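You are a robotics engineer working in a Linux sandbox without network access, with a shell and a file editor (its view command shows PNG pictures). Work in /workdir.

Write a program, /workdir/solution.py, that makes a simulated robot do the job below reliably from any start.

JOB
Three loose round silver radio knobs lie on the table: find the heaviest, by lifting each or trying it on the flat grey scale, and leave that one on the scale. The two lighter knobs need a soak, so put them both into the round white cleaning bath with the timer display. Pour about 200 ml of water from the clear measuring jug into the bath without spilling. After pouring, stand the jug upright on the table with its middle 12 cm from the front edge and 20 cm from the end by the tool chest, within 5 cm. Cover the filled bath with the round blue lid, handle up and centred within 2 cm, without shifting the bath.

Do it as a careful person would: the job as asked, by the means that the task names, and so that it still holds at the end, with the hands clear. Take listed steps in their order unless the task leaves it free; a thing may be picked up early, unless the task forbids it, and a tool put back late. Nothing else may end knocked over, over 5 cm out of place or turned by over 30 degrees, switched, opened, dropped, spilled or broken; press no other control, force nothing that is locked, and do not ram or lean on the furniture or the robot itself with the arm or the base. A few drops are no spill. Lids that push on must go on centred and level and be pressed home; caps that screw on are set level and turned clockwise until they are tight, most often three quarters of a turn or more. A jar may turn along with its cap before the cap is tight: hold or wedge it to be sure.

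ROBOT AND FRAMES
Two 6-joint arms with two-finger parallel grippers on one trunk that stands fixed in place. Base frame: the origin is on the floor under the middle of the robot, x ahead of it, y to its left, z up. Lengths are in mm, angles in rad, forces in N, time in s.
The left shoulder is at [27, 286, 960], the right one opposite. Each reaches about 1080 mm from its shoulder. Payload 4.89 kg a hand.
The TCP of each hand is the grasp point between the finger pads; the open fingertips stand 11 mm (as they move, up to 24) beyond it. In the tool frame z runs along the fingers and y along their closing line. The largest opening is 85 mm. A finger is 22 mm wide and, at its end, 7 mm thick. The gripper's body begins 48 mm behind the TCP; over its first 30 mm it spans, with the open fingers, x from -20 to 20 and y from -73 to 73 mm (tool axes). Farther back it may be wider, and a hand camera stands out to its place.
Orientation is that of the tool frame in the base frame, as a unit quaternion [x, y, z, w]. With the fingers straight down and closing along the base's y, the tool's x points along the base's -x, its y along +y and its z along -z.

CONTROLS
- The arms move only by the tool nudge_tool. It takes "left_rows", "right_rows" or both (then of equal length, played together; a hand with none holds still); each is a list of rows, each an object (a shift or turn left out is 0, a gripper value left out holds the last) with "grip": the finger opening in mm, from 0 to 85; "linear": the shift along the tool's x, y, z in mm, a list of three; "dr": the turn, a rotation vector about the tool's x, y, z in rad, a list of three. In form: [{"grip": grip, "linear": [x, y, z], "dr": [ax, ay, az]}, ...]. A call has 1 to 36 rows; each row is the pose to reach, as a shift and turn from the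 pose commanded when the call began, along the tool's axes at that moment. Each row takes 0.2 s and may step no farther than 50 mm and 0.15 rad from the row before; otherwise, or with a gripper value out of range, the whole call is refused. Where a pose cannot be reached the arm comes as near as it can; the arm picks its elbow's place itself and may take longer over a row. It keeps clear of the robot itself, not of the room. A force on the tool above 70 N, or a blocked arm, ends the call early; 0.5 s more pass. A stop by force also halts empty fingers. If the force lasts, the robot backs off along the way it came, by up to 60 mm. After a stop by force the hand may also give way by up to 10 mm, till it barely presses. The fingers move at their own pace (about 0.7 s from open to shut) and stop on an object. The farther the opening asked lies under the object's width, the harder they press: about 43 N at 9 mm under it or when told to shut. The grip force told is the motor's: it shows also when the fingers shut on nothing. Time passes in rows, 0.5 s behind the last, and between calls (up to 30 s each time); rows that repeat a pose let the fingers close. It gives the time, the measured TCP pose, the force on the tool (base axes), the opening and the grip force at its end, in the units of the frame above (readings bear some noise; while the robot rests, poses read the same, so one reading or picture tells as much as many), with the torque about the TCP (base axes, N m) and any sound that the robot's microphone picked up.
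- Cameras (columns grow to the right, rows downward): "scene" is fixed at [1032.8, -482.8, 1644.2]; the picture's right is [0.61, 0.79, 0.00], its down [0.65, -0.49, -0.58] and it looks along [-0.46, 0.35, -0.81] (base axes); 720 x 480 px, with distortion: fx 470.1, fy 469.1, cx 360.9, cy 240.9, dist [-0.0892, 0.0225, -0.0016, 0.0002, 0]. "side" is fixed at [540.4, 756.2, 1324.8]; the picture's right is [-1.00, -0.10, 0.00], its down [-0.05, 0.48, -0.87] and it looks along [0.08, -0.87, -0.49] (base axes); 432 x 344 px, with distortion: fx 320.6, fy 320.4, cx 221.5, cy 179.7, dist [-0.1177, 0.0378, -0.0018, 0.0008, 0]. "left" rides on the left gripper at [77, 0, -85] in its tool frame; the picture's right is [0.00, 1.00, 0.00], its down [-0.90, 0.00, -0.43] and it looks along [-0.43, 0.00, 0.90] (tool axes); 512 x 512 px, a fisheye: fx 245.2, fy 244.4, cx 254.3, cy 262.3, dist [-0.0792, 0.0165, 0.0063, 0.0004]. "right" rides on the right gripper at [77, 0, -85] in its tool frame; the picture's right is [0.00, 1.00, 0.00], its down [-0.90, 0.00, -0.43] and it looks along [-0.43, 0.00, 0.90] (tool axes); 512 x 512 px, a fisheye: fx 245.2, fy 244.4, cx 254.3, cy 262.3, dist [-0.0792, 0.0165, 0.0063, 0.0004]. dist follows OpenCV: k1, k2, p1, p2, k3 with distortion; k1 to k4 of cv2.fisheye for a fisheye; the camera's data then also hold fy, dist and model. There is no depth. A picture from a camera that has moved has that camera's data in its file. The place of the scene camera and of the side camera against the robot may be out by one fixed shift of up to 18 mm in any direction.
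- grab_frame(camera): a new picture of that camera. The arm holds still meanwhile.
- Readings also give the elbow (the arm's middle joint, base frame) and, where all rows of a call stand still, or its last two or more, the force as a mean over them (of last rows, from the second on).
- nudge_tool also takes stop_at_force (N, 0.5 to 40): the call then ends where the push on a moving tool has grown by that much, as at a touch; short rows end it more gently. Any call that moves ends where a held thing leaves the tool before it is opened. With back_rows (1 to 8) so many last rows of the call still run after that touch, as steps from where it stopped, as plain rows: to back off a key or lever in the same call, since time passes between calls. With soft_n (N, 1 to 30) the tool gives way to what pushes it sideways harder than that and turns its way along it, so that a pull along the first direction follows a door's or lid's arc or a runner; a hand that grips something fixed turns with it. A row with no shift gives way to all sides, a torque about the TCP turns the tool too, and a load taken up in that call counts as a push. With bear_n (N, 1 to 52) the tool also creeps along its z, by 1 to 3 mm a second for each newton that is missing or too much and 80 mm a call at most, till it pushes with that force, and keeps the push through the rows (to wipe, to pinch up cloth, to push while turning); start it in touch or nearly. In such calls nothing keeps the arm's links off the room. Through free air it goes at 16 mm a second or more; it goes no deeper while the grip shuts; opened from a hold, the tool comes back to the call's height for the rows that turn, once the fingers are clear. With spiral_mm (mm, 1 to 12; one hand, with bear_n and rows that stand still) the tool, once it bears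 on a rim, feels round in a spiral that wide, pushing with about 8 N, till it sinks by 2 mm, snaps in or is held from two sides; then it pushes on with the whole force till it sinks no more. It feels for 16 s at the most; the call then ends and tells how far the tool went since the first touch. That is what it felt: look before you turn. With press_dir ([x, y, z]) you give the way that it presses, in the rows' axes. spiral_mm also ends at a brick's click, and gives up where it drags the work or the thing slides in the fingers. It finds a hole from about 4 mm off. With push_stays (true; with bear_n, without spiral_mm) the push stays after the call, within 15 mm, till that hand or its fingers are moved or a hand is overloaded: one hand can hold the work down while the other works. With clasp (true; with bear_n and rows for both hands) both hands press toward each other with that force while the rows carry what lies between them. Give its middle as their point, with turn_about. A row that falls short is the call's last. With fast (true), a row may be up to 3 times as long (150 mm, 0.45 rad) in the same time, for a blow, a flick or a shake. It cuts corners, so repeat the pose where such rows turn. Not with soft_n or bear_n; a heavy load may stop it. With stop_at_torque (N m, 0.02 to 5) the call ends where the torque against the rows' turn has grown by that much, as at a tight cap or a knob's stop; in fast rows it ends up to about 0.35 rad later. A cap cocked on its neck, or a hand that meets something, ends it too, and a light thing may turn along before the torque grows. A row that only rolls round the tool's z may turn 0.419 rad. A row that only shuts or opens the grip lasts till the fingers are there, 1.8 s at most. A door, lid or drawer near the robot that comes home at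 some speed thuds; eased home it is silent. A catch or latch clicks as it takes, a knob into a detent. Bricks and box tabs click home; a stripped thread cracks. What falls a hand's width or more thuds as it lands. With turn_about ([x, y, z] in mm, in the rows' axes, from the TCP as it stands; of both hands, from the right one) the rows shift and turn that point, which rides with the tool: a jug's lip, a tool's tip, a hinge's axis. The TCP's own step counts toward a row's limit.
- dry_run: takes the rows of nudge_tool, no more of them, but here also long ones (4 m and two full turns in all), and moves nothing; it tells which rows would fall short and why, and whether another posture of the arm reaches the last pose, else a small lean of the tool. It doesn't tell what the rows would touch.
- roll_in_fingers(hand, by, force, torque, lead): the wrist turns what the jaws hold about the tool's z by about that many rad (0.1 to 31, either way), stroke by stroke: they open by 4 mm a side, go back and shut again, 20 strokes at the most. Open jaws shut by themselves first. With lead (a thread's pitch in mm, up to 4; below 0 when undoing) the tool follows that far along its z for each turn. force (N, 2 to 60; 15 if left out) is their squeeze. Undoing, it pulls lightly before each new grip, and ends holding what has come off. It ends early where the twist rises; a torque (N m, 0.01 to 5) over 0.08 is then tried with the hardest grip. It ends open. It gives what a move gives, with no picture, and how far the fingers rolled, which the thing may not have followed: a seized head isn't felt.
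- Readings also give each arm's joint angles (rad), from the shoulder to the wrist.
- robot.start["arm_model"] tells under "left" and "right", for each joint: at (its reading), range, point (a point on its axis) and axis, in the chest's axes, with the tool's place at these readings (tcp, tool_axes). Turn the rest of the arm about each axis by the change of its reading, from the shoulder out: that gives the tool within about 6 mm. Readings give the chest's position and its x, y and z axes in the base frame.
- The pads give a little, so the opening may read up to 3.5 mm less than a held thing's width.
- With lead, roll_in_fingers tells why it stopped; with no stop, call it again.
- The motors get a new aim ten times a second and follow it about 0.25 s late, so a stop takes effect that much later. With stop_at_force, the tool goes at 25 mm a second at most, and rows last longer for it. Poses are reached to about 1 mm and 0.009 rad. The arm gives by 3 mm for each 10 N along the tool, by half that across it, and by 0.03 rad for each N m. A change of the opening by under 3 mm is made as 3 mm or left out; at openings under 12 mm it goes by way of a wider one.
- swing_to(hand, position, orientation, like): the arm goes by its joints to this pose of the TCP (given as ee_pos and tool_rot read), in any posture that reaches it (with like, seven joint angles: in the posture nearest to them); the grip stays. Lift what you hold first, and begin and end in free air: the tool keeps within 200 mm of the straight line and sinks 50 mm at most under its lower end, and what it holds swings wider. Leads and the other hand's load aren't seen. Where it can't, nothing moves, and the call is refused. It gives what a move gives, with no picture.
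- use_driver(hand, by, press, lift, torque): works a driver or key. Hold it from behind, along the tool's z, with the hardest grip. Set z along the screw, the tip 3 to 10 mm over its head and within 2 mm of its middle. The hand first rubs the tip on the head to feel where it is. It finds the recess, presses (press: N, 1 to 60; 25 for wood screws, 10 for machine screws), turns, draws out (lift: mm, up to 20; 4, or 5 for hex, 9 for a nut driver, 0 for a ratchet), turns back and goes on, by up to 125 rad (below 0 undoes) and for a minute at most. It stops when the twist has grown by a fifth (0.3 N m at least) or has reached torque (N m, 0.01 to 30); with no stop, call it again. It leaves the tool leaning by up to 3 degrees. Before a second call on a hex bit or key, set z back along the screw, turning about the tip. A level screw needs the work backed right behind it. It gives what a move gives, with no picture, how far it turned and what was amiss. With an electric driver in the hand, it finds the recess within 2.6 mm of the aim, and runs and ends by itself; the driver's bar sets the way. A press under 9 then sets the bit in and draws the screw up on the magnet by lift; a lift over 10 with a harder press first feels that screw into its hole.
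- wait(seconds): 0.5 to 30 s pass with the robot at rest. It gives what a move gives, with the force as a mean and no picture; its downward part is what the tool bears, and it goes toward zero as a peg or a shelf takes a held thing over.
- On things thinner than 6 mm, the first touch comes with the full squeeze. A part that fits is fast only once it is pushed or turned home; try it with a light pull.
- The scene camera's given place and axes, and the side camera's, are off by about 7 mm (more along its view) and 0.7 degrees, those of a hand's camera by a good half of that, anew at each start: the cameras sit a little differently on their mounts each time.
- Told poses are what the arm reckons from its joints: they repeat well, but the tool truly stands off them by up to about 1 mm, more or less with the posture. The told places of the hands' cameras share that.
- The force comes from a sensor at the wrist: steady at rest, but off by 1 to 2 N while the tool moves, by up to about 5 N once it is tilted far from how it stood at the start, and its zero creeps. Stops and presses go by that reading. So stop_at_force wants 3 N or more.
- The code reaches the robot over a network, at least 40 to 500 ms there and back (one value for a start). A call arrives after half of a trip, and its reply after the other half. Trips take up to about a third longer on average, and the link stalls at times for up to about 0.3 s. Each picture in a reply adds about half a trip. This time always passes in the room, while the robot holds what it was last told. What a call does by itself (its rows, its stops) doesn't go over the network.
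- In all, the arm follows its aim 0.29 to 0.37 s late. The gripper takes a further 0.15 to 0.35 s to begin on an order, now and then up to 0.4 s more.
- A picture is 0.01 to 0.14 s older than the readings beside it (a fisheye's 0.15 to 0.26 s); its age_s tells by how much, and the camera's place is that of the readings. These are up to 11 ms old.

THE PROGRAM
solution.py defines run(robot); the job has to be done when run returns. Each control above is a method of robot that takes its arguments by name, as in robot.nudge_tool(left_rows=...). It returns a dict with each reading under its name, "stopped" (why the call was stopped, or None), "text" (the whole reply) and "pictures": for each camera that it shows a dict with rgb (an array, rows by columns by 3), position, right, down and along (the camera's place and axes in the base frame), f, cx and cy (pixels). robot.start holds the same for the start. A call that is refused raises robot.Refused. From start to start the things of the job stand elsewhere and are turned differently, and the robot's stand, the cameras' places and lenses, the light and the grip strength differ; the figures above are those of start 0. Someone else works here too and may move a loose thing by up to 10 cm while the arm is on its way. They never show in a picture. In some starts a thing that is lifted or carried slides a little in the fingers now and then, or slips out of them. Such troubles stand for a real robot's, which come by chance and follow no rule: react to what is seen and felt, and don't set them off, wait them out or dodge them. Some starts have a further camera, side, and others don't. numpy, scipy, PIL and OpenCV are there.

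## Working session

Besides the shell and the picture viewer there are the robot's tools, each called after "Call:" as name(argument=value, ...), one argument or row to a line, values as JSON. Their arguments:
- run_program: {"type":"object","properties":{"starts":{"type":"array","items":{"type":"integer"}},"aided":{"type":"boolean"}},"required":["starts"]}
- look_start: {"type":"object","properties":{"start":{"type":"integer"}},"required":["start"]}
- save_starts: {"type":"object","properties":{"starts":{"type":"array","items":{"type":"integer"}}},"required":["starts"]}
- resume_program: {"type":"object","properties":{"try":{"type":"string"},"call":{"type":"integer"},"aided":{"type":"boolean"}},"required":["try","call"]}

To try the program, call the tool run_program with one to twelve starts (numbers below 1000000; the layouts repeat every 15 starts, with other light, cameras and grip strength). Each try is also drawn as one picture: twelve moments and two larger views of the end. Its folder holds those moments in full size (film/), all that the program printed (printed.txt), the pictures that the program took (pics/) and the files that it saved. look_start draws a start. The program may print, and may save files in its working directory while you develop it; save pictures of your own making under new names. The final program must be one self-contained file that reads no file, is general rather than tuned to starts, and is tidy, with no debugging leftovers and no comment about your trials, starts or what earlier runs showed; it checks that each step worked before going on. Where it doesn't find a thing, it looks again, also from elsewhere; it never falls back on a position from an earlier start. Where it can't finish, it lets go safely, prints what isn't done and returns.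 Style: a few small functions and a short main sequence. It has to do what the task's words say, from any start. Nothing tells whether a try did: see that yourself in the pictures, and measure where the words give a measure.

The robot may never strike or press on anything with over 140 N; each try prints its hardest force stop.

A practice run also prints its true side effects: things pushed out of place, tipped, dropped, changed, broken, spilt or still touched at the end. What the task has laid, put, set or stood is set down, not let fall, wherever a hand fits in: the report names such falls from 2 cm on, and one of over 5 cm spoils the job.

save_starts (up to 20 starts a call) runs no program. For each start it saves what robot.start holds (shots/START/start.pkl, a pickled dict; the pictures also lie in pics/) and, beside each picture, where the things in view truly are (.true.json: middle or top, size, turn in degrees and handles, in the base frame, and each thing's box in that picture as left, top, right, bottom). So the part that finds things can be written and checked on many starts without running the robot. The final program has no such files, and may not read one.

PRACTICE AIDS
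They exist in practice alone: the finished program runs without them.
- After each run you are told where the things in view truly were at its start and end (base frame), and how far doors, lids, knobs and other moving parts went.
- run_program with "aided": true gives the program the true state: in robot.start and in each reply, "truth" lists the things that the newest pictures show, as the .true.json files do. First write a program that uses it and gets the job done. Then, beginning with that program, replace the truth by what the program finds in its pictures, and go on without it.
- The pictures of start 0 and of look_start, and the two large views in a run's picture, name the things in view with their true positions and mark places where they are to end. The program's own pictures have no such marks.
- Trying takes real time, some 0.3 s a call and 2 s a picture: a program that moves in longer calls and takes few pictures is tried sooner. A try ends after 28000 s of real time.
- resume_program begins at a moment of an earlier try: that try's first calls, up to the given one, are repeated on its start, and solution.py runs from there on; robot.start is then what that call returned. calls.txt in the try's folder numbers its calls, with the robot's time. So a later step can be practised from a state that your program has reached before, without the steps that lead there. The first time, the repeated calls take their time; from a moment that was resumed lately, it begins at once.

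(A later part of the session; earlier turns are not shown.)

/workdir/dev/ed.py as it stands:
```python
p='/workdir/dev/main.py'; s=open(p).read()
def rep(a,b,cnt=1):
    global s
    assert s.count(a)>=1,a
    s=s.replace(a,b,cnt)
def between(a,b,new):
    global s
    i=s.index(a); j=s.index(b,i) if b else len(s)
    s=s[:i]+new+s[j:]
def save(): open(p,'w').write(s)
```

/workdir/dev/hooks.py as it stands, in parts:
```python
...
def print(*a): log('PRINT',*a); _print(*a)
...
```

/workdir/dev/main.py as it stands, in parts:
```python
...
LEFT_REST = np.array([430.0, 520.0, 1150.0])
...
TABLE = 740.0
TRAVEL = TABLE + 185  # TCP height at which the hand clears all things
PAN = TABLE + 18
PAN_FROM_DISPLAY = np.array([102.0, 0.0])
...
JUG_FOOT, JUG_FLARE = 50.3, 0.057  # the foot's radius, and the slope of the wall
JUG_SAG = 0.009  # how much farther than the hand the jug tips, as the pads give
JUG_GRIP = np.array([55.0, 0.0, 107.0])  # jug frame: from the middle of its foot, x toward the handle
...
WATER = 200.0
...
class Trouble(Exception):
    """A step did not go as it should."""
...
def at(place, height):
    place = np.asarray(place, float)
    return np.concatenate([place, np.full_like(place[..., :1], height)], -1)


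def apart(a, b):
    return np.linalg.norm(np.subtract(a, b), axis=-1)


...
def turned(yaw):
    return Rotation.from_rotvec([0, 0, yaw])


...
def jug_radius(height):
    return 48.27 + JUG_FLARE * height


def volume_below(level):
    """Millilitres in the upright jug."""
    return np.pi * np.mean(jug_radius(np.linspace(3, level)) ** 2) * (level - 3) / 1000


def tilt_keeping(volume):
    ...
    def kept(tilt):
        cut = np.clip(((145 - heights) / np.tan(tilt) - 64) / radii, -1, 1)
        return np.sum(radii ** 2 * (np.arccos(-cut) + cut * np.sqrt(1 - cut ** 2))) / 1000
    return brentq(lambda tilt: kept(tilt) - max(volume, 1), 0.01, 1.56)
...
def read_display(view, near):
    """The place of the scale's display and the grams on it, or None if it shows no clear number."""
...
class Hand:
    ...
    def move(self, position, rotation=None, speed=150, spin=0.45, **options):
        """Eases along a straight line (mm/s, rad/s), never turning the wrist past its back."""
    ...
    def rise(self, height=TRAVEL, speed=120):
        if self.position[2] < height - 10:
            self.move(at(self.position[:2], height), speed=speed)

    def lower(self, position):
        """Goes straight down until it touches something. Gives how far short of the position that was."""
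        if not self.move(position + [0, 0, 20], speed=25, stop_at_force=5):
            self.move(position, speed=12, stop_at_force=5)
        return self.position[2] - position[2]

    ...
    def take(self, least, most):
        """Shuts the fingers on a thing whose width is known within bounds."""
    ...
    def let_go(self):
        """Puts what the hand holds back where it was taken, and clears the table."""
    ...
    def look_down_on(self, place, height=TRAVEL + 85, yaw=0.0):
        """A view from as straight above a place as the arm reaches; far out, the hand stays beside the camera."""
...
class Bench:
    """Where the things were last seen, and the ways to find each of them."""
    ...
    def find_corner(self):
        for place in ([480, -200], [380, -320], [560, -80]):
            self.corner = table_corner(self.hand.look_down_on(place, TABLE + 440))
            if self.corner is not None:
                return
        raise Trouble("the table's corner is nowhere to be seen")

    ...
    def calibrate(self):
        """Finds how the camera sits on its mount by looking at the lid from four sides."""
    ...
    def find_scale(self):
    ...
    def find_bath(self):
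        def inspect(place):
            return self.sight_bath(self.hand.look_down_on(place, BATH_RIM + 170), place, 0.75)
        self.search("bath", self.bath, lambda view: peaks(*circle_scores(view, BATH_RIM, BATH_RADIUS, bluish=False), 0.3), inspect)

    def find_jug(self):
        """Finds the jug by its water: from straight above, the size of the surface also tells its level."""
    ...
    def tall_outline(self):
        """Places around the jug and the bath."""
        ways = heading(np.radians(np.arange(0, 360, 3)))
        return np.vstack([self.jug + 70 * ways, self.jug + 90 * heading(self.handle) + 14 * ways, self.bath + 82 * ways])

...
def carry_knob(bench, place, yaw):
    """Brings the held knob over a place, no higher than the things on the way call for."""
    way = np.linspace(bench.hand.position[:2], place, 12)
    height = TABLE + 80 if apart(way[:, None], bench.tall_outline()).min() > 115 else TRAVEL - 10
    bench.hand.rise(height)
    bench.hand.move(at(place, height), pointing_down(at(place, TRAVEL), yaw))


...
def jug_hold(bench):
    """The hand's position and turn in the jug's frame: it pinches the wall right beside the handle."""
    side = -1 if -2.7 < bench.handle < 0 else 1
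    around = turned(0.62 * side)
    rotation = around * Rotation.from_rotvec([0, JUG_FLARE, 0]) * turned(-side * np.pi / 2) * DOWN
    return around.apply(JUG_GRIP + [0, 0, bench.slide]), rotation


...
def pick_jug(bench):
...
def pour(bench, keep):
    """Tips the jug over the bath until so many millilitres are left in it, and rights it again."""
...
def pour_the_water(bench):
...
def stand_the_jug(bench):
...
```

View /workdir/dev/m.png

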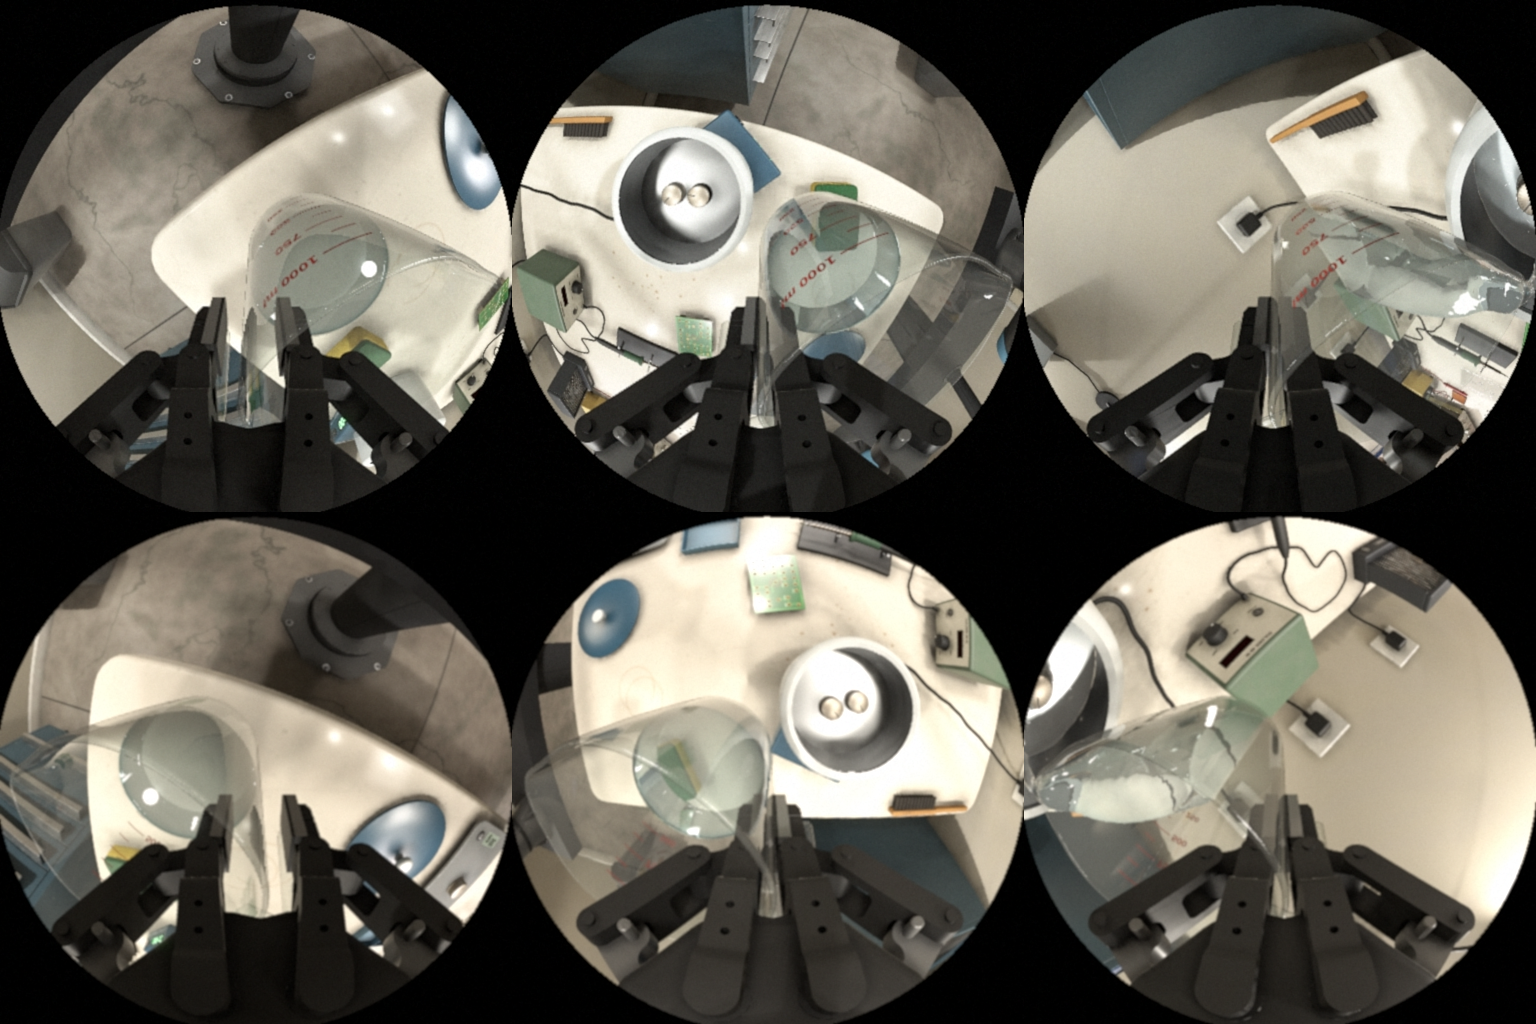

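```bash
cd /workdir/dev && cat > e.py <<'EOF'
from ed import *
between('    full, aim = volume_below','    raise Trouble(f"only','''    full = volume_below(bench.level)
    for extra in (2, 2, 15):
        pour(bench, full - WATER - extra)
        stand_the_jug(bench)
        poured = full - volume_below(bench.level)
        print(f"{poured:.0f} ml poured")
        if poured > 0.93 * WATER:
            return
''')
save()
EOF
python3 e.py; cat > x6.py <<'EOF'

def weigh_jug(bench):
    hand=bench.hand
    pick_jug(bench); back=hand.taken_at; print('seen',round(volume_below(bench.level)))
    grip,hold=jug_hold(bench); pan=bench.display+PAN_FROM_DISPLAY+[10,-10]; R=turned(-1.2)
    hand.move(at(pan+R.apply(grip)[:2],hand.position[2]),R*hold,speed=90,spin=0.4)
    hand.lower(at(pan,PAN-5)+R.apply(grip)); p,r=hand.position,hand.rotation; hand.grip(26); hand.rise(TRAVEL+30)
    for d in (0,-20): print('scale',read_display(hand.look_down_on(bench.display+[d,0],TRAVEL+110),bench.display))
    hand.move(at(p[:2],TRAVEL+25),r); hand.grip(26); hand.lower(at(p[:2],PAN+107)); hand.take(1,9); hand.taken_at=back; hand.let_go()
def run(robot):
    Hand(robot, "left").move(LEFT_REST)
    hand=Hand(robot,'right'); bench=Bench(hand)
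    bench.find_corner(); bench.calibrate(); bench.find_scale(); bench.find_bath(); bench.find_corner(); bench.find_jug()
    weigh_jug(bench); pour_the_water(bench); weigh_jug(bench)
EOF
cd ..; cat dev/main.py dev/x6.py dev/hooks.py > solution.py;  sed -n '/weighs 14/,/done soak/p' runs/025_start76/log.txt | sed 's/stopped in row.*was asked; the/touch/' | cut -c1-150;  sed -n '/done stand/,$p' runs/025_start76/log.txt | sed 's/stopped in row.*was asked; the/touch/' | cut -c1-150
```

```text
[223 v36] PRINT The 29 mm knob weighs 14 g
[230 v37] knob [511.  220.4] 758.0 [0.67]
[252 v37] STOP stopped in row 10 (right hand): the held thing left the tool; the commanded pose is now th [755.0, 32.8, 913.1] [0.2, 0.2, -0.2]
[252 v37] SOUND heard: thud
[252 v37] PRINT return_knob: the held thing slipped out; trying again
[262 v38] knob [681.9  45.7] 740.0 [0.7]
[269 v39] knob [682.8  44.6] 740.0 [0.63]
[272 v40] knob [ 603.4 -134.7] 740.0 [0.61]
[309 v42] PRINT The 29 mm knob weighs 14 g
[316 v43] knob [509.2 219.3] 758.0 [0.67]
[347 v43] STOP touch [602.8, -135.4, 765.4] [0.0, 0.3, 0.3]
[356 v44] knob [696.1  11.7] 740.0 [0.6]
[376 v44] STOP stopped in row 6 (right hand): the held thing left the tool; the commanded pose is now the [594.5, 124.8, 820.0] [0.4, 0.1, -0.1]
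[376 v44] PRINT weigh_knob: the held thing slipped out; trying again
[383 v45] knob [710.3  69.5] 740.0 [0.53]
[383 v45] knob [587.3  76.5] 740.0 [0.43]
[385 v46] knob [589.1  79.7] 740.0 [0.69]
[416 v48] PRINT The 41 mm knob weighs 30 g
[416 v48] done weigh_the_knobs
[423 v49] knob [510.9 219.2] 758.0 [0.68]
[423 v49] done leave_the_heaviest_on_the_scale
[427 v50] knob [717.4  66.3] 740.0 [0.54]
[434 v51] knob [717.3  66.2] 740.0 [0.64]
[462 v52] bath [ 941.3 -186.6] 68.2 0.6
[482 v53] knob [ 963.4 -180.6] 795.0 [0.68]
[489 v54] knob [ 604.3 -135.2] 740.0 [0.61]
[511 v55] bath [ 941.1 -186.7] 68.1 0.61
[531 v56] knob [ 924.3 -190.6] 795.0 [0.94]
[531 v56] done soak_the_lighter_knobs
[643 v68] done stand_the_jug
[649 v69] bath [ 940.3 -186.8] 68.1 1.0
[655 v70] lid [497.1  26. ] 740.2 0.9 0.67
[674 v70] lid held [497.5  26.3 782.7] tilt 7.87 w 25.5 gf 23.6 f [0.5, -0.1, 0.9] tq [0.0, 0.08, 0.02] []
[676 v70] STOP stopped in row 7 (right hand): the held thing left the tool; the commanded pose is now the [497.0, 25.8, 936.2] [0.5, -0.2, 0.2]
[676 v70] PRINT carry_lid: the held thing slipped out; trying again
[680 v71] lid [497.6  28.8] 740.1 0.9 0.66
[699 v71] lid held [497.6  28.4 783.2] tilt 7.81 w 25.3 gf 23.8 f [0.3, 0.4, 1.2] tq [-0.01, 0.05, 0.02] []
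[714 v71] lid down [ 940.  -186.3  898.3] tilt 7.81 w 45.1 gf 0.1 f [0.2, 0.1, 0.7] tq [-0.03, 0.04, 0.01] []
[723 v72] lid [ 939.3 -186. ] 855.2 0.94 0.51
[723 v72] done cover_the_bath
[733 v73] knob [510.9 218.1] 758.0 [0.7]
[738 v74] jug [ 488.6 -169.6] 25.4 0.97 169
[741 v74] done check_and_withdraw
[741 v74] end
```

Call:
run_program(
  starts=[5,3,9],
  aided=true,
)

```text
start 5: the program ran to its end; ended at 353 s after 149 calls; force stops 0; side effects: none; picture: runs/026_start5/film.png
truly, at the start (base frame, mm): pulled tuning knob middle [565.0, -50.0, 749.0], turned 148.0 degrees; parts scale pan top [463.0, 170.0, 758.0], turned -90.0 degrees; pulled tone knob middle [637.0, -169.0, 749.0], turned -155.0 degrees; ultrasonic bath middle [784.0, -308.0, 800.0], turned -153.0 degrees; pulled tone knob middle [523.0, -201.0, 749.0], turned -50.0 degrees; water jug middle [414.0, -340.0, 812.0], turned -169.0 degrees; table end top [430.0, -230.0, 740.0], turned -90.0 degrees; bath lid middle [430.0, -30.0, 756.0], turned -90.0 degrees; parts scale tare button middle [359.0, 115.0, 759.0], slid to -0.0 (shut 0.0, open 2.0); parts scale middle [445.0, 170.0, 749.0], turned -90.0 degrees
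truly, at the end (base frame, mm): pulled tuning knob middle [565.0, -50.0, 749.0], turned 148.0 degrees; parts scale pan top [463.0, 170.0, 758.0], turned -90.0 degrees; pulled tone knob middle [637.0, -169.0, 749.0], turned -155.0 degrees; ultrasonic bath middle [784.0, -308.0, 800.0], turned -153.0 degrees; pulled tone knob middle [523.0, -201.0, 749.0], turned -50.0 degrees; water jug middle [457.0, -214.0, 812.0], turned 0.0 degrees; table end top [430.0, -230.0, 740.0], turned -90.0 degrees; bath lid middle [430.0, -30.0, 756.0], turned -90.0 degrees; sponge middle [570.0, -320.0, 756.0]; bath start button middle [710.0, -241.0, 774.0], slid to -0.0 (shut 0.0, open 2.0); tuner circuit board middle [730.0, -25.0, 749.0], turned -82.0 degrees; parts scale tare button middle [359.0, 115.0, 759.0], slid to -0.0 (shut 0.0, open 2.0); parts scale middle [445.0, 170.0, 749.0], turned -90.0 degrees; sorting tray middle [628.0, 165.0, 750.0], turned -90.0 degrees; dial cord pulley middle [597.0, 415.0, 756.0], turned to 0.0 degrees (shut 0.0, open 360.0)
truly, parts that move: parts scale tare button slides from 0 (shut) to 2 (open) mm: -0 at the start, -0 to -0 on the way, -0 at the end; dial cord pulley turns from 0 (shut) to 360 (open) degrees: 0 at the start, 0 to 0 on the way, 0 at the end; bath start button slides from 0 (shut) to 2 (open) mm: -0 at the start, -0 to -0 on the way, -0 at the end; soldering station heat knob turns from 0 (shut) to 270 (open) degrees: 0 at the start, 0 to 0 on the way, 0 at the end; dial cord pulley turns from 0 (shut) to 360 (open) degrees: 0 at the start, 0 to 0 on the way, 0 at the end; dial cord pulley turns from 0 (shut) to 360 (open) degrees: -0 at the start, -0 to -0 on the way, -0 at the end; soldering station power button slides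 from 0 (shut) to 2 (open) mm: -0 at the start, -0 to -0 on the way, -0 at the end
seen 392
scale (array([359.97668068, 170.10963585]), 536)
scale (array([359.97668068, 170.10963585]), 536)
199 ml poured
seen 192
scale (array([359.97668068, 170.10963585]), 343)
scale (array([359.97668068, 170.10963585]), 343)

start 3: the program ran to its end; ended at 366 s after 145 calls; force stops 0; side effects: none; picture: runs/026_start3/film.png
truly, at the start (base frame, mm): pulled tuning knob middle [648.0, -7.0, 749.0], turned 59.0 degrees; parts scale pan top [463.0, 170.0, 758.0], turned -90.0 degrees; pulled tone knob middle [612.0, -84.0, 749.0], turned -65.0 degrees; ultrasonic bath middle [791.0, -331.0, 800.0], turned -20.0 degrees; pulled tone knob middle [579.0, -224.0, 749.0], turned 38.0 degrees; water jug middle [364.0, -272.0, 812.0], turned -88.0 degrees; table end top [430.0, -230.0, 740.0], turned -90.0 degrees; bath lid middle [447.0, -18.0, 756.0], turned -82.0 degrees; sponge middle [570.0, -320.0, 756.0]; parts scale tare button middle [359.0, 115.0, 759.0], slid to -0.0 (shut 0.0, open 2.0); parts scale middle [445.0, 170.0, 749.0], turned -90.0 degrees
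truly, at the end (base frame, mm): pulled tuning knob middle [648.0, -7.0, 749.0], turned 59.0 degrees; parts scale pan top [463.0, 170.0, 758.0], turned -90.0 degrees; pulled tone knob middle [612.0, -84.0, 749.0], turned -65.0 degrees; ultrasonic bath middle [791.0, -331.0, 800.0], turned -20.0 degrees; pulled tone knob middle [579.0, -224.0, 749.0], turned 38.0 degrees; water jug middle [454.0, -217.0, 812.0], turned 0.0 degrees; table end top [430.0, -230.0, 740.0], turned -90.0 degrees; bath lid middle [447.0, -18.0, 756.0], turned -82.0 degrees; sponge middle [570.0, -320.0, 756.0]; tuner circuit board middle [730.0, -25.0, 749.0], turned -82.0 degrees; parts scale tare button middle [359.0, 115.0, 759.0], slid to -0.0 (shut 0.0, open 2.0); parts scale middle [445.0, 170.0, 749.0], turned -90.0 degrees; sorting tray middle [628.0, 165.0, 750.0], turned -90.0 degrees; bath start button middle [792.0, -431.0, 774.0], slid to -0.0 (shut 0.0, open 2.0)
truly, parts that move: parts scale tare button slides from 0 (shut) to 2 (open) mm: -0 at the start, -0 to -0 on the way, -0 at the end; dial cord pulley turns from 0 (shut) to 360 (open) degrees: 0 at the start, 0 to 0 on the way, 0 at the end; bath start button slides from 0 (shut) to 2 (open) mm: -0 at the start, -0 to -0 on the way, -0 at the end; soldering station heat knob turns from 0 (shut) to 270 (open) degrees: 0 at the start, 0 to 0 on the way, 0 at the end; soldering station power button slides from 0 (shut) to 2 (open) mm: -0 at the start, -0 to -0 on the way, -0 at the end
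seen 436
scale (array([358.13094776, 169.2097671 ]), 585)
scale (array([358.13094776, 169.2097671 ]), 585)
198 ml poured
seen 240
scale (array([358.13094776, 169.2097671 ]), 392)
scale (array([358.13094776, 169.2097671 ]), 392)

start 9: the program crashed; ended at 252 s after 126 calls; force stops 0; side effects: water jug is still touched; picture: runs/026_start9/film.png
truly, at the start (base frame, mm): pulled tuning knob middle [681.0, -9.0, 749.0], turned -176.0 degrees; parts scale pan top [513.0, 220.0, 758.0], turned -90.0 degrees; pulled tone knob middle [599.0, -29.0, 749.0], turned 26.0 degrees; ultrasonic bath middle [818.0, -196.0, 800.0], turned -93.0 degrees; pulled tone knob middle [553.0, -117.0, 749.0], turned 44.0 degrees; water jug middle [423.0, -294.0, 812.0], turned -89.0 degrees; table end top [480.0, -180.0, 740.0], turned -90.0 degrees; bath lid middle [439.0, 29.0, 756.0], turned 168.0 degrees; sponge middle [620.0, -270.0, 756.0]; sorting tray middle [678.0, 215.0, 750.0], turned -90.0 degrees; parts scale middle [495.0, 220.0, 749.0], turned -90.0 degrees; parts scale tare button middle [409.0, 165.0, 759.0], slid to -0.0 (shut 0.0, open 2.0); tuner circuit board middle [780.0, 25.0, 749.0], turned -82.0 degrees; dial cord pulley middle [647.0, 465.0, 756.0], turned to 0.0 degrees (shut 0.0, open 360.0)
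truly, at the end (base frame, mm): pulled tuning knob middle [681.0, -9.0, 749.0], turned -176.0 degrees; parts scale pan top [513.0, 220.0, 758.0], turned -90.0 degrees; pulled tone knob middle [599.0, -29.0, 749.0], turned 26.0 degrees; ultrasonic bath middle [818.0, -196.0, 800.0], turned -93.0 degrees; pulled tone knob middle [553.0, -117.0, 749.0], turned 44.0 degrees; water jug middle [505.0, -173.0, 956.0], turned 0.0 degrees; table end top [480.0, -180.0, 740.0], turned -90.0 degrees; bath lid middle [439.0, 29.0, 756.0], turned 168.0 degrees; sponge middle [620.0, -270.0, 756.0]; bath start button middle [724.0, -226.0, 774.0], slid to -0.0 (shut 0.0, open 2.0); tuner circuit board middle [780.0, 25.0, 749.0], turned -82.0 degrees
truly, parts that move: parts scale tare button slides from 0 (shut) to 2 (open) mm: -0 at the start, -0 to -0 on the way, -0 at the end; dial cord pulley turns from 0 (shut) to 360 (open) degrees: 0 at the start, 0 to 0 on the way, 0 at the end; bath start button slides from 0 (shut) to 2 (open) mm: -0 at the start, -0 to -0 on the way, -0 at the end; dial cord pulley turns from 0 (shut) to 360 (open) degrees: 0 at the start, 0 to 0 on the way, 0 at the end; dial cord pulley turns from 0 (shut) to 360 (open) degrees: -0 at the start, -0 to -0 on the way, -0 at the end; dial cord pulley turns from 0 (shut) to 360 (open) degrees: -0 at the start, -0 to -0 on the way, -0 at the end; soldering station power button slides from 0 (shut) to 2 (open) mm: -0 at the start, -0 to -0 on the way, -0 at the end; soldering station heat knob turns from 0 (shut) to 270 (open) degrees: 0 at the start, 0 to 0 on the way, 0 at the end
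seen 409
scale (array([409.31556934, 217.86997471]), 545)
scale (array([409.31556934, 217.86997471]), 545)
196 ml poured
Traceback (most recent call last):
  File "solution.py", line 976, in run
    try: _run(_Robot(robot))
         ~~~~^^^^^^^^^^^^^^^
  File "solution.py", line 941, in run
    weigh_jug(bench); pour_the_water(bench); weigh_jug(bench)
                                             ~~~~~~~~~^^^^^^^
  File "solution.py", line 931, in weigh_jug
    pick_jug(bench); back=hand.taken_at; print('seen',round(volume_below(bench.level)))
    ~~~~~~~~^^^^^^^
  File "solution.py", line 767, in pick_jug
    watch_jug(bench)
    ~~~~~~~~~^^^^^^^
  File "solution.py", line 751, in watch_jug
    raise Trouble(f"the jug has slid {bench.slide} mm in the fingers")
<run_path>.Trouble: the jug has slid 22 mm in the fingers
```

```bash
cd /workdir/dev && cat > e.py <<'EOF'
from ed import *
rep('for extra in (2, 2, 15):','for extra in (0, 0, 15):')
rep('''JUG_SAG = ''','''JUG_CAPACITY = 0.97e-3  # millilitres for each cubic mm within the water's outline
JUG_SAG = ''')
rep('return np.pi * np.mean(jug_radius(np.linspace(3, level)) ** 2) * (level - 3) / 1000','return JUG_CAPACITY * np.pi * np.mean(jug_radius(np.linspace(3, level)) ** 2) * (level - 3)')
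rep('return np.sum(radii ** 2 * (np.arccos(-cut) + cut * np.sqrt(1 - cut ** 2))) / 1000','return JUG_CAPACITY * np.sum(radii ** 2 * (np.arccos(-cut) + cut * np.sqrt(1 - cut ** 2)))')
rep('JUG_SAG = 0.009','JUG_SAG = 0.008')
rep('''    height = TABLE + 80 if apart(way[:, None], bench.tall_outline()).min() > 115 else TRAVEL - 10
''','''    room = apart(way[:, None], bench.tall_outline()).min()
    height = TABLE + np.interp(room, [40, 55, 115, 130], [175, 110, 100, 75])
''')
rep('way = np.linspace(bench.hand.position[:2], place, 12)','way = np.linspace(bench.hand.position[:2], place)')
save()
EOF
python3 e.py; grep -n -A9 "^def carry_knob" main.py
```

```text
670:def carry_knob(bench, place, yaw):
671-    """Brings the held knob over a place, no higher than the things on the way call for."""
672-    way = np.linspace(bench.hand.position[:2], place)
673-    room = apart(way[:, None], bench.tall_outline()).min()
674-    height = TABLE + np.interp(room, [40, 55, 115, 130], [175, 110, 100, 75])
675-    bench.hand.rise(height)
676-    bench.hand.move(at(place, height), pointing_down(at(place, TRAVEL), yaw))
677-
678-
679-def lay_knob(bench, knob, spots, yaw):
```

```bash
cd /workdir; wc -l dev/main.py; cat dev/build.sh; sed -n 1,330p dev/main.py
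```

```text
929 dev/main.py
cd /workdir
if [ "$1" = final ]; then grep -v '#DEV' dev/main.py > solution.py; else cat dev/main.py dev/hooks.py > solution.py; fi
python3 -c "import solution" && rm -rf __pycache__
"""Weigh three knobs, soak the two lighter ones in 200 ml of water, stand the jug aside and cover the bath.

The right hand does the work and finds everything with its own camera.
Lengths are in mm in the base frame; a "place" is an (x, y) pair.
"""
from contextlib import contextmanager, suppress
from dataclasses import dataclass
from functools import wraps
from itertools import product

import cv2
import numpy as np
from scipy.optimize import brentq, least_squares
from scipy.spatial.transform import Rotation

# The robot
DOWN = Rotation.from_quat([0, 1, 0, 0])
ARM_BASE = np.array([60.0, -420.0])
LEFT_REST = np.array([430.0, 520.0, 1150.0])
CAMERA = np.array([77.0, 0.0, -85.0])
CAMERA_AXES = np.array([[0, 1, 0], [-0.9026, 0, -0.4305], [-0.4305, 0, 0.9026]])
FINGERTIPS = 25  # TCP height at which the nearly shut fingers just clear a surface

# The things
TABLE = 740.0
TRAVEL = TABLE + 185  # TCP height at which the hand clears all things
PAN = TABLE + 18
PAN_FROM_DISPLAY = np.array([102.0, 0.0])
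KNOB_RADII = (14.5, 20.5)
BATH_RIM, BATH_FLOOR, BATH_RADIUS = TABLE + 120, TABLE + 55, 67.7
LID_EDGE, LID_GRIP, LID_RADIUS, LID_SEAT = 6.5, 43, 79.2, BATH_RIM - 5
JUG_FOOT, JUG_FLARE = 50.3, 0.057  # the foot's radius, and the slope of the wall
JUG_CAPACITY = 0.97e-3  # millilitres for each cubic mm within the water's outline
JUG_SAG = 0.008  # how much farther than the hand the jug tips, as the pads give
JUG_GRIP = np.array([55.0, 0.0, 107.0])  # jug frame: from the middle of its foot, x toward the handle
JUG_SPOUT = np.array([-70.0, 0.0, 143.0])
JUG_OUTLINE = [((63, -10.5), (88, -10.5), 136), ((63, 10.5), (88, 10.5), 136), ((93, -6), (93, 6), 136),
               ((-68, -10), (-52, -32), 144), ((-68, 10), (-52, 32), 144)]  # handle and spout: from, to, height
GLYPHS = {  # the ink of the scale's characters, in seven rows of five
    "0": "27772 66166 84048 84048 84048 66276 27872", "1": "26820 54820 02820 02820 02820 12831 77877",
    "2": "26773 54156 00066 01572 16720 57211 78777", "3": "37772 54166 00265 02772 10157 75158 37773",
    "4": "00581 02782 06382 35182 74484 55585 00181", "5": "57563 64000 66541 55476 00048 53167 47772",
    "6": "16773 56143 74331 77476 74048 66157 16773", "7": "67787 11166 00282 01750 03810 06700 07500",
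    "8": "26672 65066 56275 37673 74057 75157 37773", "9": "37761 75166 84047 67477 13347 34165 37761",
    "g": "38657 75048 83038 85048 38668 22047 37673"}

# The job
WATER = 200.0
SPOUT_PATH = [(35, 0, 105), (45, 0, 74), (50, 5, 60), (60, 15, 40), (70, 20, 28)]  # tilt, past the middle, over the rim
JUG_GOAL = np.array([120.0, 200.0])  # from the corner of the front edge and the end by the tool chest


class Trouble(Exception):
    """A step did not go as it should."""


class Slip(Trouble):
    """The held thing left the fingers."""


# ---------------------------------------------------------------- geometry

def at(place, height):
    place = np.asarray(place, float)
    return np.concatenate([place, np.full_like(place[..., :1], height)], -1)


def apart(a, b):
    return np.linalg.norm(np.subtract(a, b), axis=-1)


def heading(angle):
    return np.stack([np.cos(angle), np.sin(angle)], -1)


def bearing(place):
    """The direction in which the arm reaches out to a place."""
    return np.arctan2(place[1] - ARM_BASE[1], place[0] - ARM_BASE[0])


def grid(span, step):
    ticks = np.arange(-(span // step), span // step + 1) * step
    return np.dstack(np.meshgrid(ticks, ticks, indexing="ij"))


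def turned(yaw):
    return Rotation.from_rotvec([0, 0, yaw])


def pointing_down(position, yaw):
    """Fingers down, leaning outward just enough for the arm to reach the position."""
    reach = 904 - (position[2] - TABLE) ** 2 / 1400
    lean = max(0, apart(position[:2], ARM_BASE) - reach) / 260
    return Rotation.from_rotvec(at(lean * heading(bearing(position) - np.pi / 2), 0)) * turned(yaw) * DOWN


def jug_radius(height):
    return 48.27 + JUG_FLARE * height


def volume_below(level):
    """Millilitres in the upright jug."""
    return JUG_CAPACITY * np.pi * np.mean(jug_radius(np.linspace(3, level)) ** 2) * (level - 3)


def tilt_keeping(volume):
    """The tilt at which just so many millilitres stay behind the jug's lip."""
    heights = np.arange(3.5, 145)
    radii = jug_radius(heights)

    def kept(tilt):
        cut = np.clip(((145 - heights) / np.tan(tilt) - 64) / radii, -1, 1)
        return JUG_CAPACITY * np.sum(radii ** 2 * (np.arccos(-cut) + cut * np.sqrt(1 - cut ** 2)))
    return brentq(lambda tilt: kept(tilt) - max(volume, 1), 0.01, 1.56)


# ---------------------------------------------------------------- seeing

class View:
    """A picture of the hand's camera that can be read at points of the room."""

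    def __init__(self, picture, opening, mount):
        self.picture, self.opening = picture, opening
        self.position, self.axes = self.pose(mount)

    def pose(self, mount):
        """The camera's position and axes, given its shift and turn on its mount."""
        axes = np.array([self.picture[name] for name in ("right", "down", "along")], float)
        return self.picture["position"] + mount[:3] @ axes, Rotation.from_rotvec(mount[3:]).as_matrix() @ axes

    def colours(self, points):
        """Log colours seen at the points; NaN outside the picture and behind the gripper."""
        lens = self.picture
        rays = (points - self.position) @ self.axes.T
        spread = np.hypot(rays[..., 0], rays[..., 1]) + 1e-9
        angle = np.arctan2(spread, rays[..., 2])
        gain = angle * np.polyval([*lens["dist"][::-1], 1], angle ** 2) / spread
        columns = np.float32(lens["cx"] + lens["f"] * gain * rays[..., 0])
        rows = np.float32(lens["cy"] + lens["fy"] * gain * rays[..., 1])
        seen = cv2.remap(np.float32(lens["rgb"]), columns, rows, cv2.INTER_LINEAR)
        rays = rays @ CAMERA_AXES
        passing = CAMERA + rays * 64 / np.maximum(-rays[..., :1], 1e-9)
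        aside, depth = abs(passing[..., 1]) - self.opening / 2, passing[..., 2]
        gripper = (depth < 27) & (aside > -6 - self.opening / 8) & (aside < 45 - depth) | (depth < -40)
        seen[gripper | (angle > 1.09)] = np.nan
        return np.log(seen + 10)

    def plan(self, centre, height, span, step):
        """The places and colours of a level square, as if seen from straight above."""
        places = centre + grid(span, step)
        return places, self.colours(at(places, height))


def correlate(image, kernel):
    return cv2.filter2D(np.float32(image), -1, np.float32(kernel), borderType=cv2.BORDER_CONSTANT)


def ring_mean(image, inner, outer):
    band = np.clip((outer - inner + 1) / 2 - abs(apart(grid(outer, 1), 0) - (inner + outer) / 2), 0, 1)
    return correlate(image, band / band.sum())


def peaks(places, scores, least, gap=25):
    """The best scoring places, best first."""
    while scores.max() > least:
        place = places.reshape(-1, 2)[scores.argmax()]
        yield place
        scores = np.where(apart(places, place) < gap, 0, scores)


def round_edges(shade, radius, orders):
    """How well the edges around each pixel form a circle: odd orders want it darker inside, even ones don't care."""
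    along_x, along_y = np.nan_to_num(np.gradient(cv2.GaussianBlur(shade, (5, 5), 1)))
    slope, direction = np.hypot(along_x, along_y), np.arctan2(along_y, along_x)
    edge = slope ** 2 / (cv2.dilate(slope, np.ones((5, 5))) ** 2 + 0.012 ** 2)
    offset = grid(radius + 2, 1) @ [1, 1j]
    line = np.maximum(1.5 - abs(abs(offset) - radius), 0)
    return sum(correlate(edge * wave(order * direction), line * wave(order * np.angle(offset)))
               for order in orders for wave in (np.cos, np.sin)) / line.sum() / len(orders)


def circle_scores(view, height, radius, bluish):
    """How well a level circle shows at each place: a bluish disc, or else any round edge of light and dark."""
    places, colours = view.plan(view.position[:2], height, 400, 2)
    tone, orders = ([2, -2, 0.0], (1, 3)) if bluish else ([0.5, 0.5, 0], (2, 4))
    return places, round_edges(colours @ tone, radius / 2, orders)


def knob_scores(view, floor, span, radius):
    """How well a knob shows at each place: a light, warm disc with a thin dark outline and nothing around it."""
    places, colours = view.plan(view.position[:2], floor + 14, span, 1)
    grey = cv2.GaussianBlur(np.nan_to_num(colours.mean(-1)), (5, 5), 0.7)
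    blue = cv2.GaussianBlur(colours @ [-2, 0, 2], (5, 5), 1)
    dips = cv2.morphologyEx(grey, cv2.MORPH_BLACKHAT, cv2.getStructuringElement(cv2.MORPH_ELLIPSE, (9, 9)))
    lines = np.tanh((dips / 0.055) ** 2)
    outlined = ring_mean(lines, radius - 3, radius) - ring_mean(lines + (grey < 1) / 2, radius + 5, radius + 12)
    light = round_edges(-colours.mean(-1), radius - 3, (1, 3))
    warm = round_edges(blue, radius - 1, (1, 3)) - ring_mean(blue > 0.25, radius + 5, radius + 12)
    dark = ring_mean(grey < np.percentile(grey, 80) - 0.8, 0, radius - 3)
    return places, 0.6 * outlined + 0.4 * light + 0.5 * np.maximum(warm, 0) - 0.25 * dark


def fallen_knob_scores(view, floor, span, radius):
    """The same for a knob that may lie any way up: a silver disc, or a streaky patch that is warmer than the table."""
    places, upright = knob_scores(view, floor, span, radius)
    colours = cv2.GaussianBlur(view.colours(at(places, floor + 16)), (5, 5), 0.8)
    grey, warmth = colours.mean(-1), colours @ [2, -1, -1]
    warmth -= np.nanpercentile(warmth, 75)
    marks = np.nan_to_num(np.clip(20 * warmth - 0.4, 0, 1) + np.tanh((np.hypot(*np.gradient(grey)) / 0.04) ** 4), nan=2)
    patch = 0.5 * ring_mean(marks, 0, radius) - 0.75 * ring_mean(marks, radius + 5, radius + 9)
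    shaped = np.max([patch, round_edges(grey, radius, (2, 4)), round_edges(-warmth, radius, (1, 3))], 0)
    silver = (abs(warmth - 0.15) < 0.25) & (grey > np.nanpercentile(grey, 80) - 1.1)
    return places, np.maximum(upright, shaped + 0.07 - ring_mean(~silver, 0, radius - 3))


def display_scores(view, near, span):
    """How well the scale's display shows at each place: a small green oblong on a plain ground."""
    places, colours = view.plan(near, PAN, span, 1)
    green = cv2.blur(np.nan_to_num(colours @ [-0.5, 1, -0.5]), (3, 3))
    green = np.tanh((cv2.morphologyEx(green, cv2.MORPH_TOPHAT, np.ones((41, 41))) / 0.07) ** 2)
    inside = np.pad(np.ones((23, 57)), 10)
    return places, correlate(green, inside / inside.sum() - (1 - inside) / (1 - inside).sum())


def trace_circle(view, centre, height, radius, play):
    """Fits a level circle that is dark inside. Gives its centre, radius, the share seen and the edge points."""
    ways = heading(np.radians(np.arange(0, 360, 3)))
    circle = np.array([*centre, radius])
    for slack in (play, play / 2, min(play / 3, 3)):
        radii = circle[2] + np.arange(-slack, slack, 0.2)
        red = np.exp(view.colours(at(circle[:2] + ways[:, None] * radii[:, None], height))[..., 0])
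        slope = np.gradient(cv2.GaussianBlur(red, (15, 1), 3), axis=1)
        seen = ~np.isnan(slope).any(1)
        points = circle[:2] + ways[seen] * radii[slope[seen].argmax(1), None]
        if len(points) < 30:
            return centre, radius, 0, points
        fit = least_squares(lambda c: apart(points, c[:2]) - c[2], circle, loss="cauchy", f_scale=slack / 8)
        circle = fit.x
    points = points[abs(fit.fun) < 1]
    return circle[:2], circle[2], len(points) / len(ways), points


def read_display(view, near):
    """The place of the scale's display and the grams on it, or None if it shows no clear number."""
    place = next(peaks(*display_scores(view, near, 90), 0.3), near)
    grey = np.exp(np.nan_to_num(view.colours(at(place - grid(27, 0.25)[64:-66], PAN))[..., 1]))
    black, white = np.percentile(grey, [2, 60])
    ink = np.clip((white - grey) / (white - black + 1), 0, 1)
    text = ""
    for left, top, width, height, _ in sorted(cv2.connectedComponentsWithStats(np.uint8(ink > 0.5))[2][1:].tolist()):
        if height > 35 and width > 15:
            for glyph in np.array_split(ink[top:top + height, left:left + width], max(1, round(width / height / 0.75)), 1):
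                cells = cv2.resize(glyph, (5, 7), interpolation=cv2.INTER_AREA).ravel()
                match, letter = max((np.corrcoef(cells, list(map(int, rows.replace(" ", ""))))[0, 1], letter)
                                    for letter, rows in GLYPHS.items())
                text += letter if match > 0.7 else "?"
    return (place, int(text[:-1])) if text[:-1].isdigit() and text[-1] == "g" else None


def table_corner(view):
    """Where the front edge meets the table's right end: the corner of the lightest quadrant."""
    places, colours = view.plan(view.position[:2], TABLE, 440, 2)
    grey = colours.mean(-1)
    dark, light = np.nanpercentile(grey, [20, 85])
    votes = np.nan_to_num(np.sign(grey - (dark + 2 * light) / 3) + 0.65)
    corner = places.reshape(-1, 2)[np.flip(np.flip(votes).cumsum(0).cumsum(1)).argmax()] - 5
    beyond = view.colours(at(corner + [[[-25, 200], [200, -25]]], TABLE))
    return None if np.isnan(beyond).any() else corner


def handle_direction(views, centre):
    """The direction of the jug's handle, or None if no turn of its outline stands out in the views."""
    angles = np.radians(np.arange(-180, 180))
    scores = 0
    for start, end, height in JUG_OUTLINE:
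        start, end = complex(*start), complex(*end)
        strip = np.linspace(start, end, 24)[:, None] + np.linspace(-2j, 2j, 9) * (end - start) / abs(end - start)
        strip = np.exp(1j * angles)[:, None] * strip.ravel()
        points = at(centre + np.dstack([strip.real, strip.imag]), TABLE + height)
        grey = np.hstack([view.colours(points).mean(-1) for view in views]).reshape(360, -1, 4, 9).mean(2)
        steps = np.median(np.nan_to_num(grey[..., 2:] - grey[..., :-2]), axis=1)
        scores = scores + np.log1p(6 * np.tanh(np.sqrt(steps ** 2 @ np.hanning(9)[1:-1]) / 0.12))
    best = angles[scores.argmax()]
    log('handle', round(np.degrees(best)), round(scores.max(), 1), round(scores[np.cos(angles - best) < 0.98].max(), 1))  #DEV
    return best if scores.max() > scores[np.cos(angles - best) < 0.98].max() + 0.8 else None


def jug_slide(view, surface, radius):
    """How far the held jug has slid down, from the height at which its water shows as a disc of its true size."""
    offsets = np.arange(-6, 7)
    rings = heading(np.radians(np.arange(0, 360, 3)))[:, None] * (radius + offsets)[:, None]

    def score(slide):
        red = view.colours(surface + at(rings, -slide)) @ [4, -2, -2]
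        return np.nansum(np.tanh(red @ np.sign(offsets)))
    log('slide', [int(score(slide)) for slide in range(0, 56, 4)])  #DEV
    return max(range(0, 56, 2), key=score)


def fit_mount(sightings, lid):
    """The camera's shift and turn on its mount that make all sightings of the lid's edge one circle."""
    height = TABLE + LID_EDGE

    def misfit(unknown):
        errors = [unknown[:6] / [10, 10, 10, 0.016, 0.016, 0.016]]
        for view, points in sightings:
            position, axes = view.pose(unknown[:6])
            rays = (at(points, height) - view.position) @ view.axes.T @ axes
            edge = position + rays * (height - position[2]) / rays[:, 2:]
            errors.append(apart(edge[:, :2], unknown[6:]) - LID_RADIUS)
        return np.concatenate(errors)
    fit = least_squares(misfit, [0] * 6 + [*lid], loss="soft_l1", f_scale=0.3, x_scale="jac")
    log('mount', fit.x[:3].round(1), np.degrees(fit.x[3:6]).round(2), np.percentile(abs(fit.fun), 85).round(2))  #DEV
    if np.percentile(abs(fit.fun), 85) > 1.5:
        raise Trouble("the views of the lid do not agree")
    return fit.x[:6], fit.x[6:]


# ---------------------------------------------------------------- moving

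class Hand:
    def __init__(self, robot, side):
        self.robot, self.side = robot, side
        self.mount = np.zeros(6)
        self.taken_at = None  # the pose at which the held thing was picked up
        self.read(robot.start)

    def read(self, reply):
        self.position = np.array(reply[f"{self.side}_ee_pos"], float)
        self.rotation = Rotation.from_quat(reply[f"{self.side}_tool_rot"])
```

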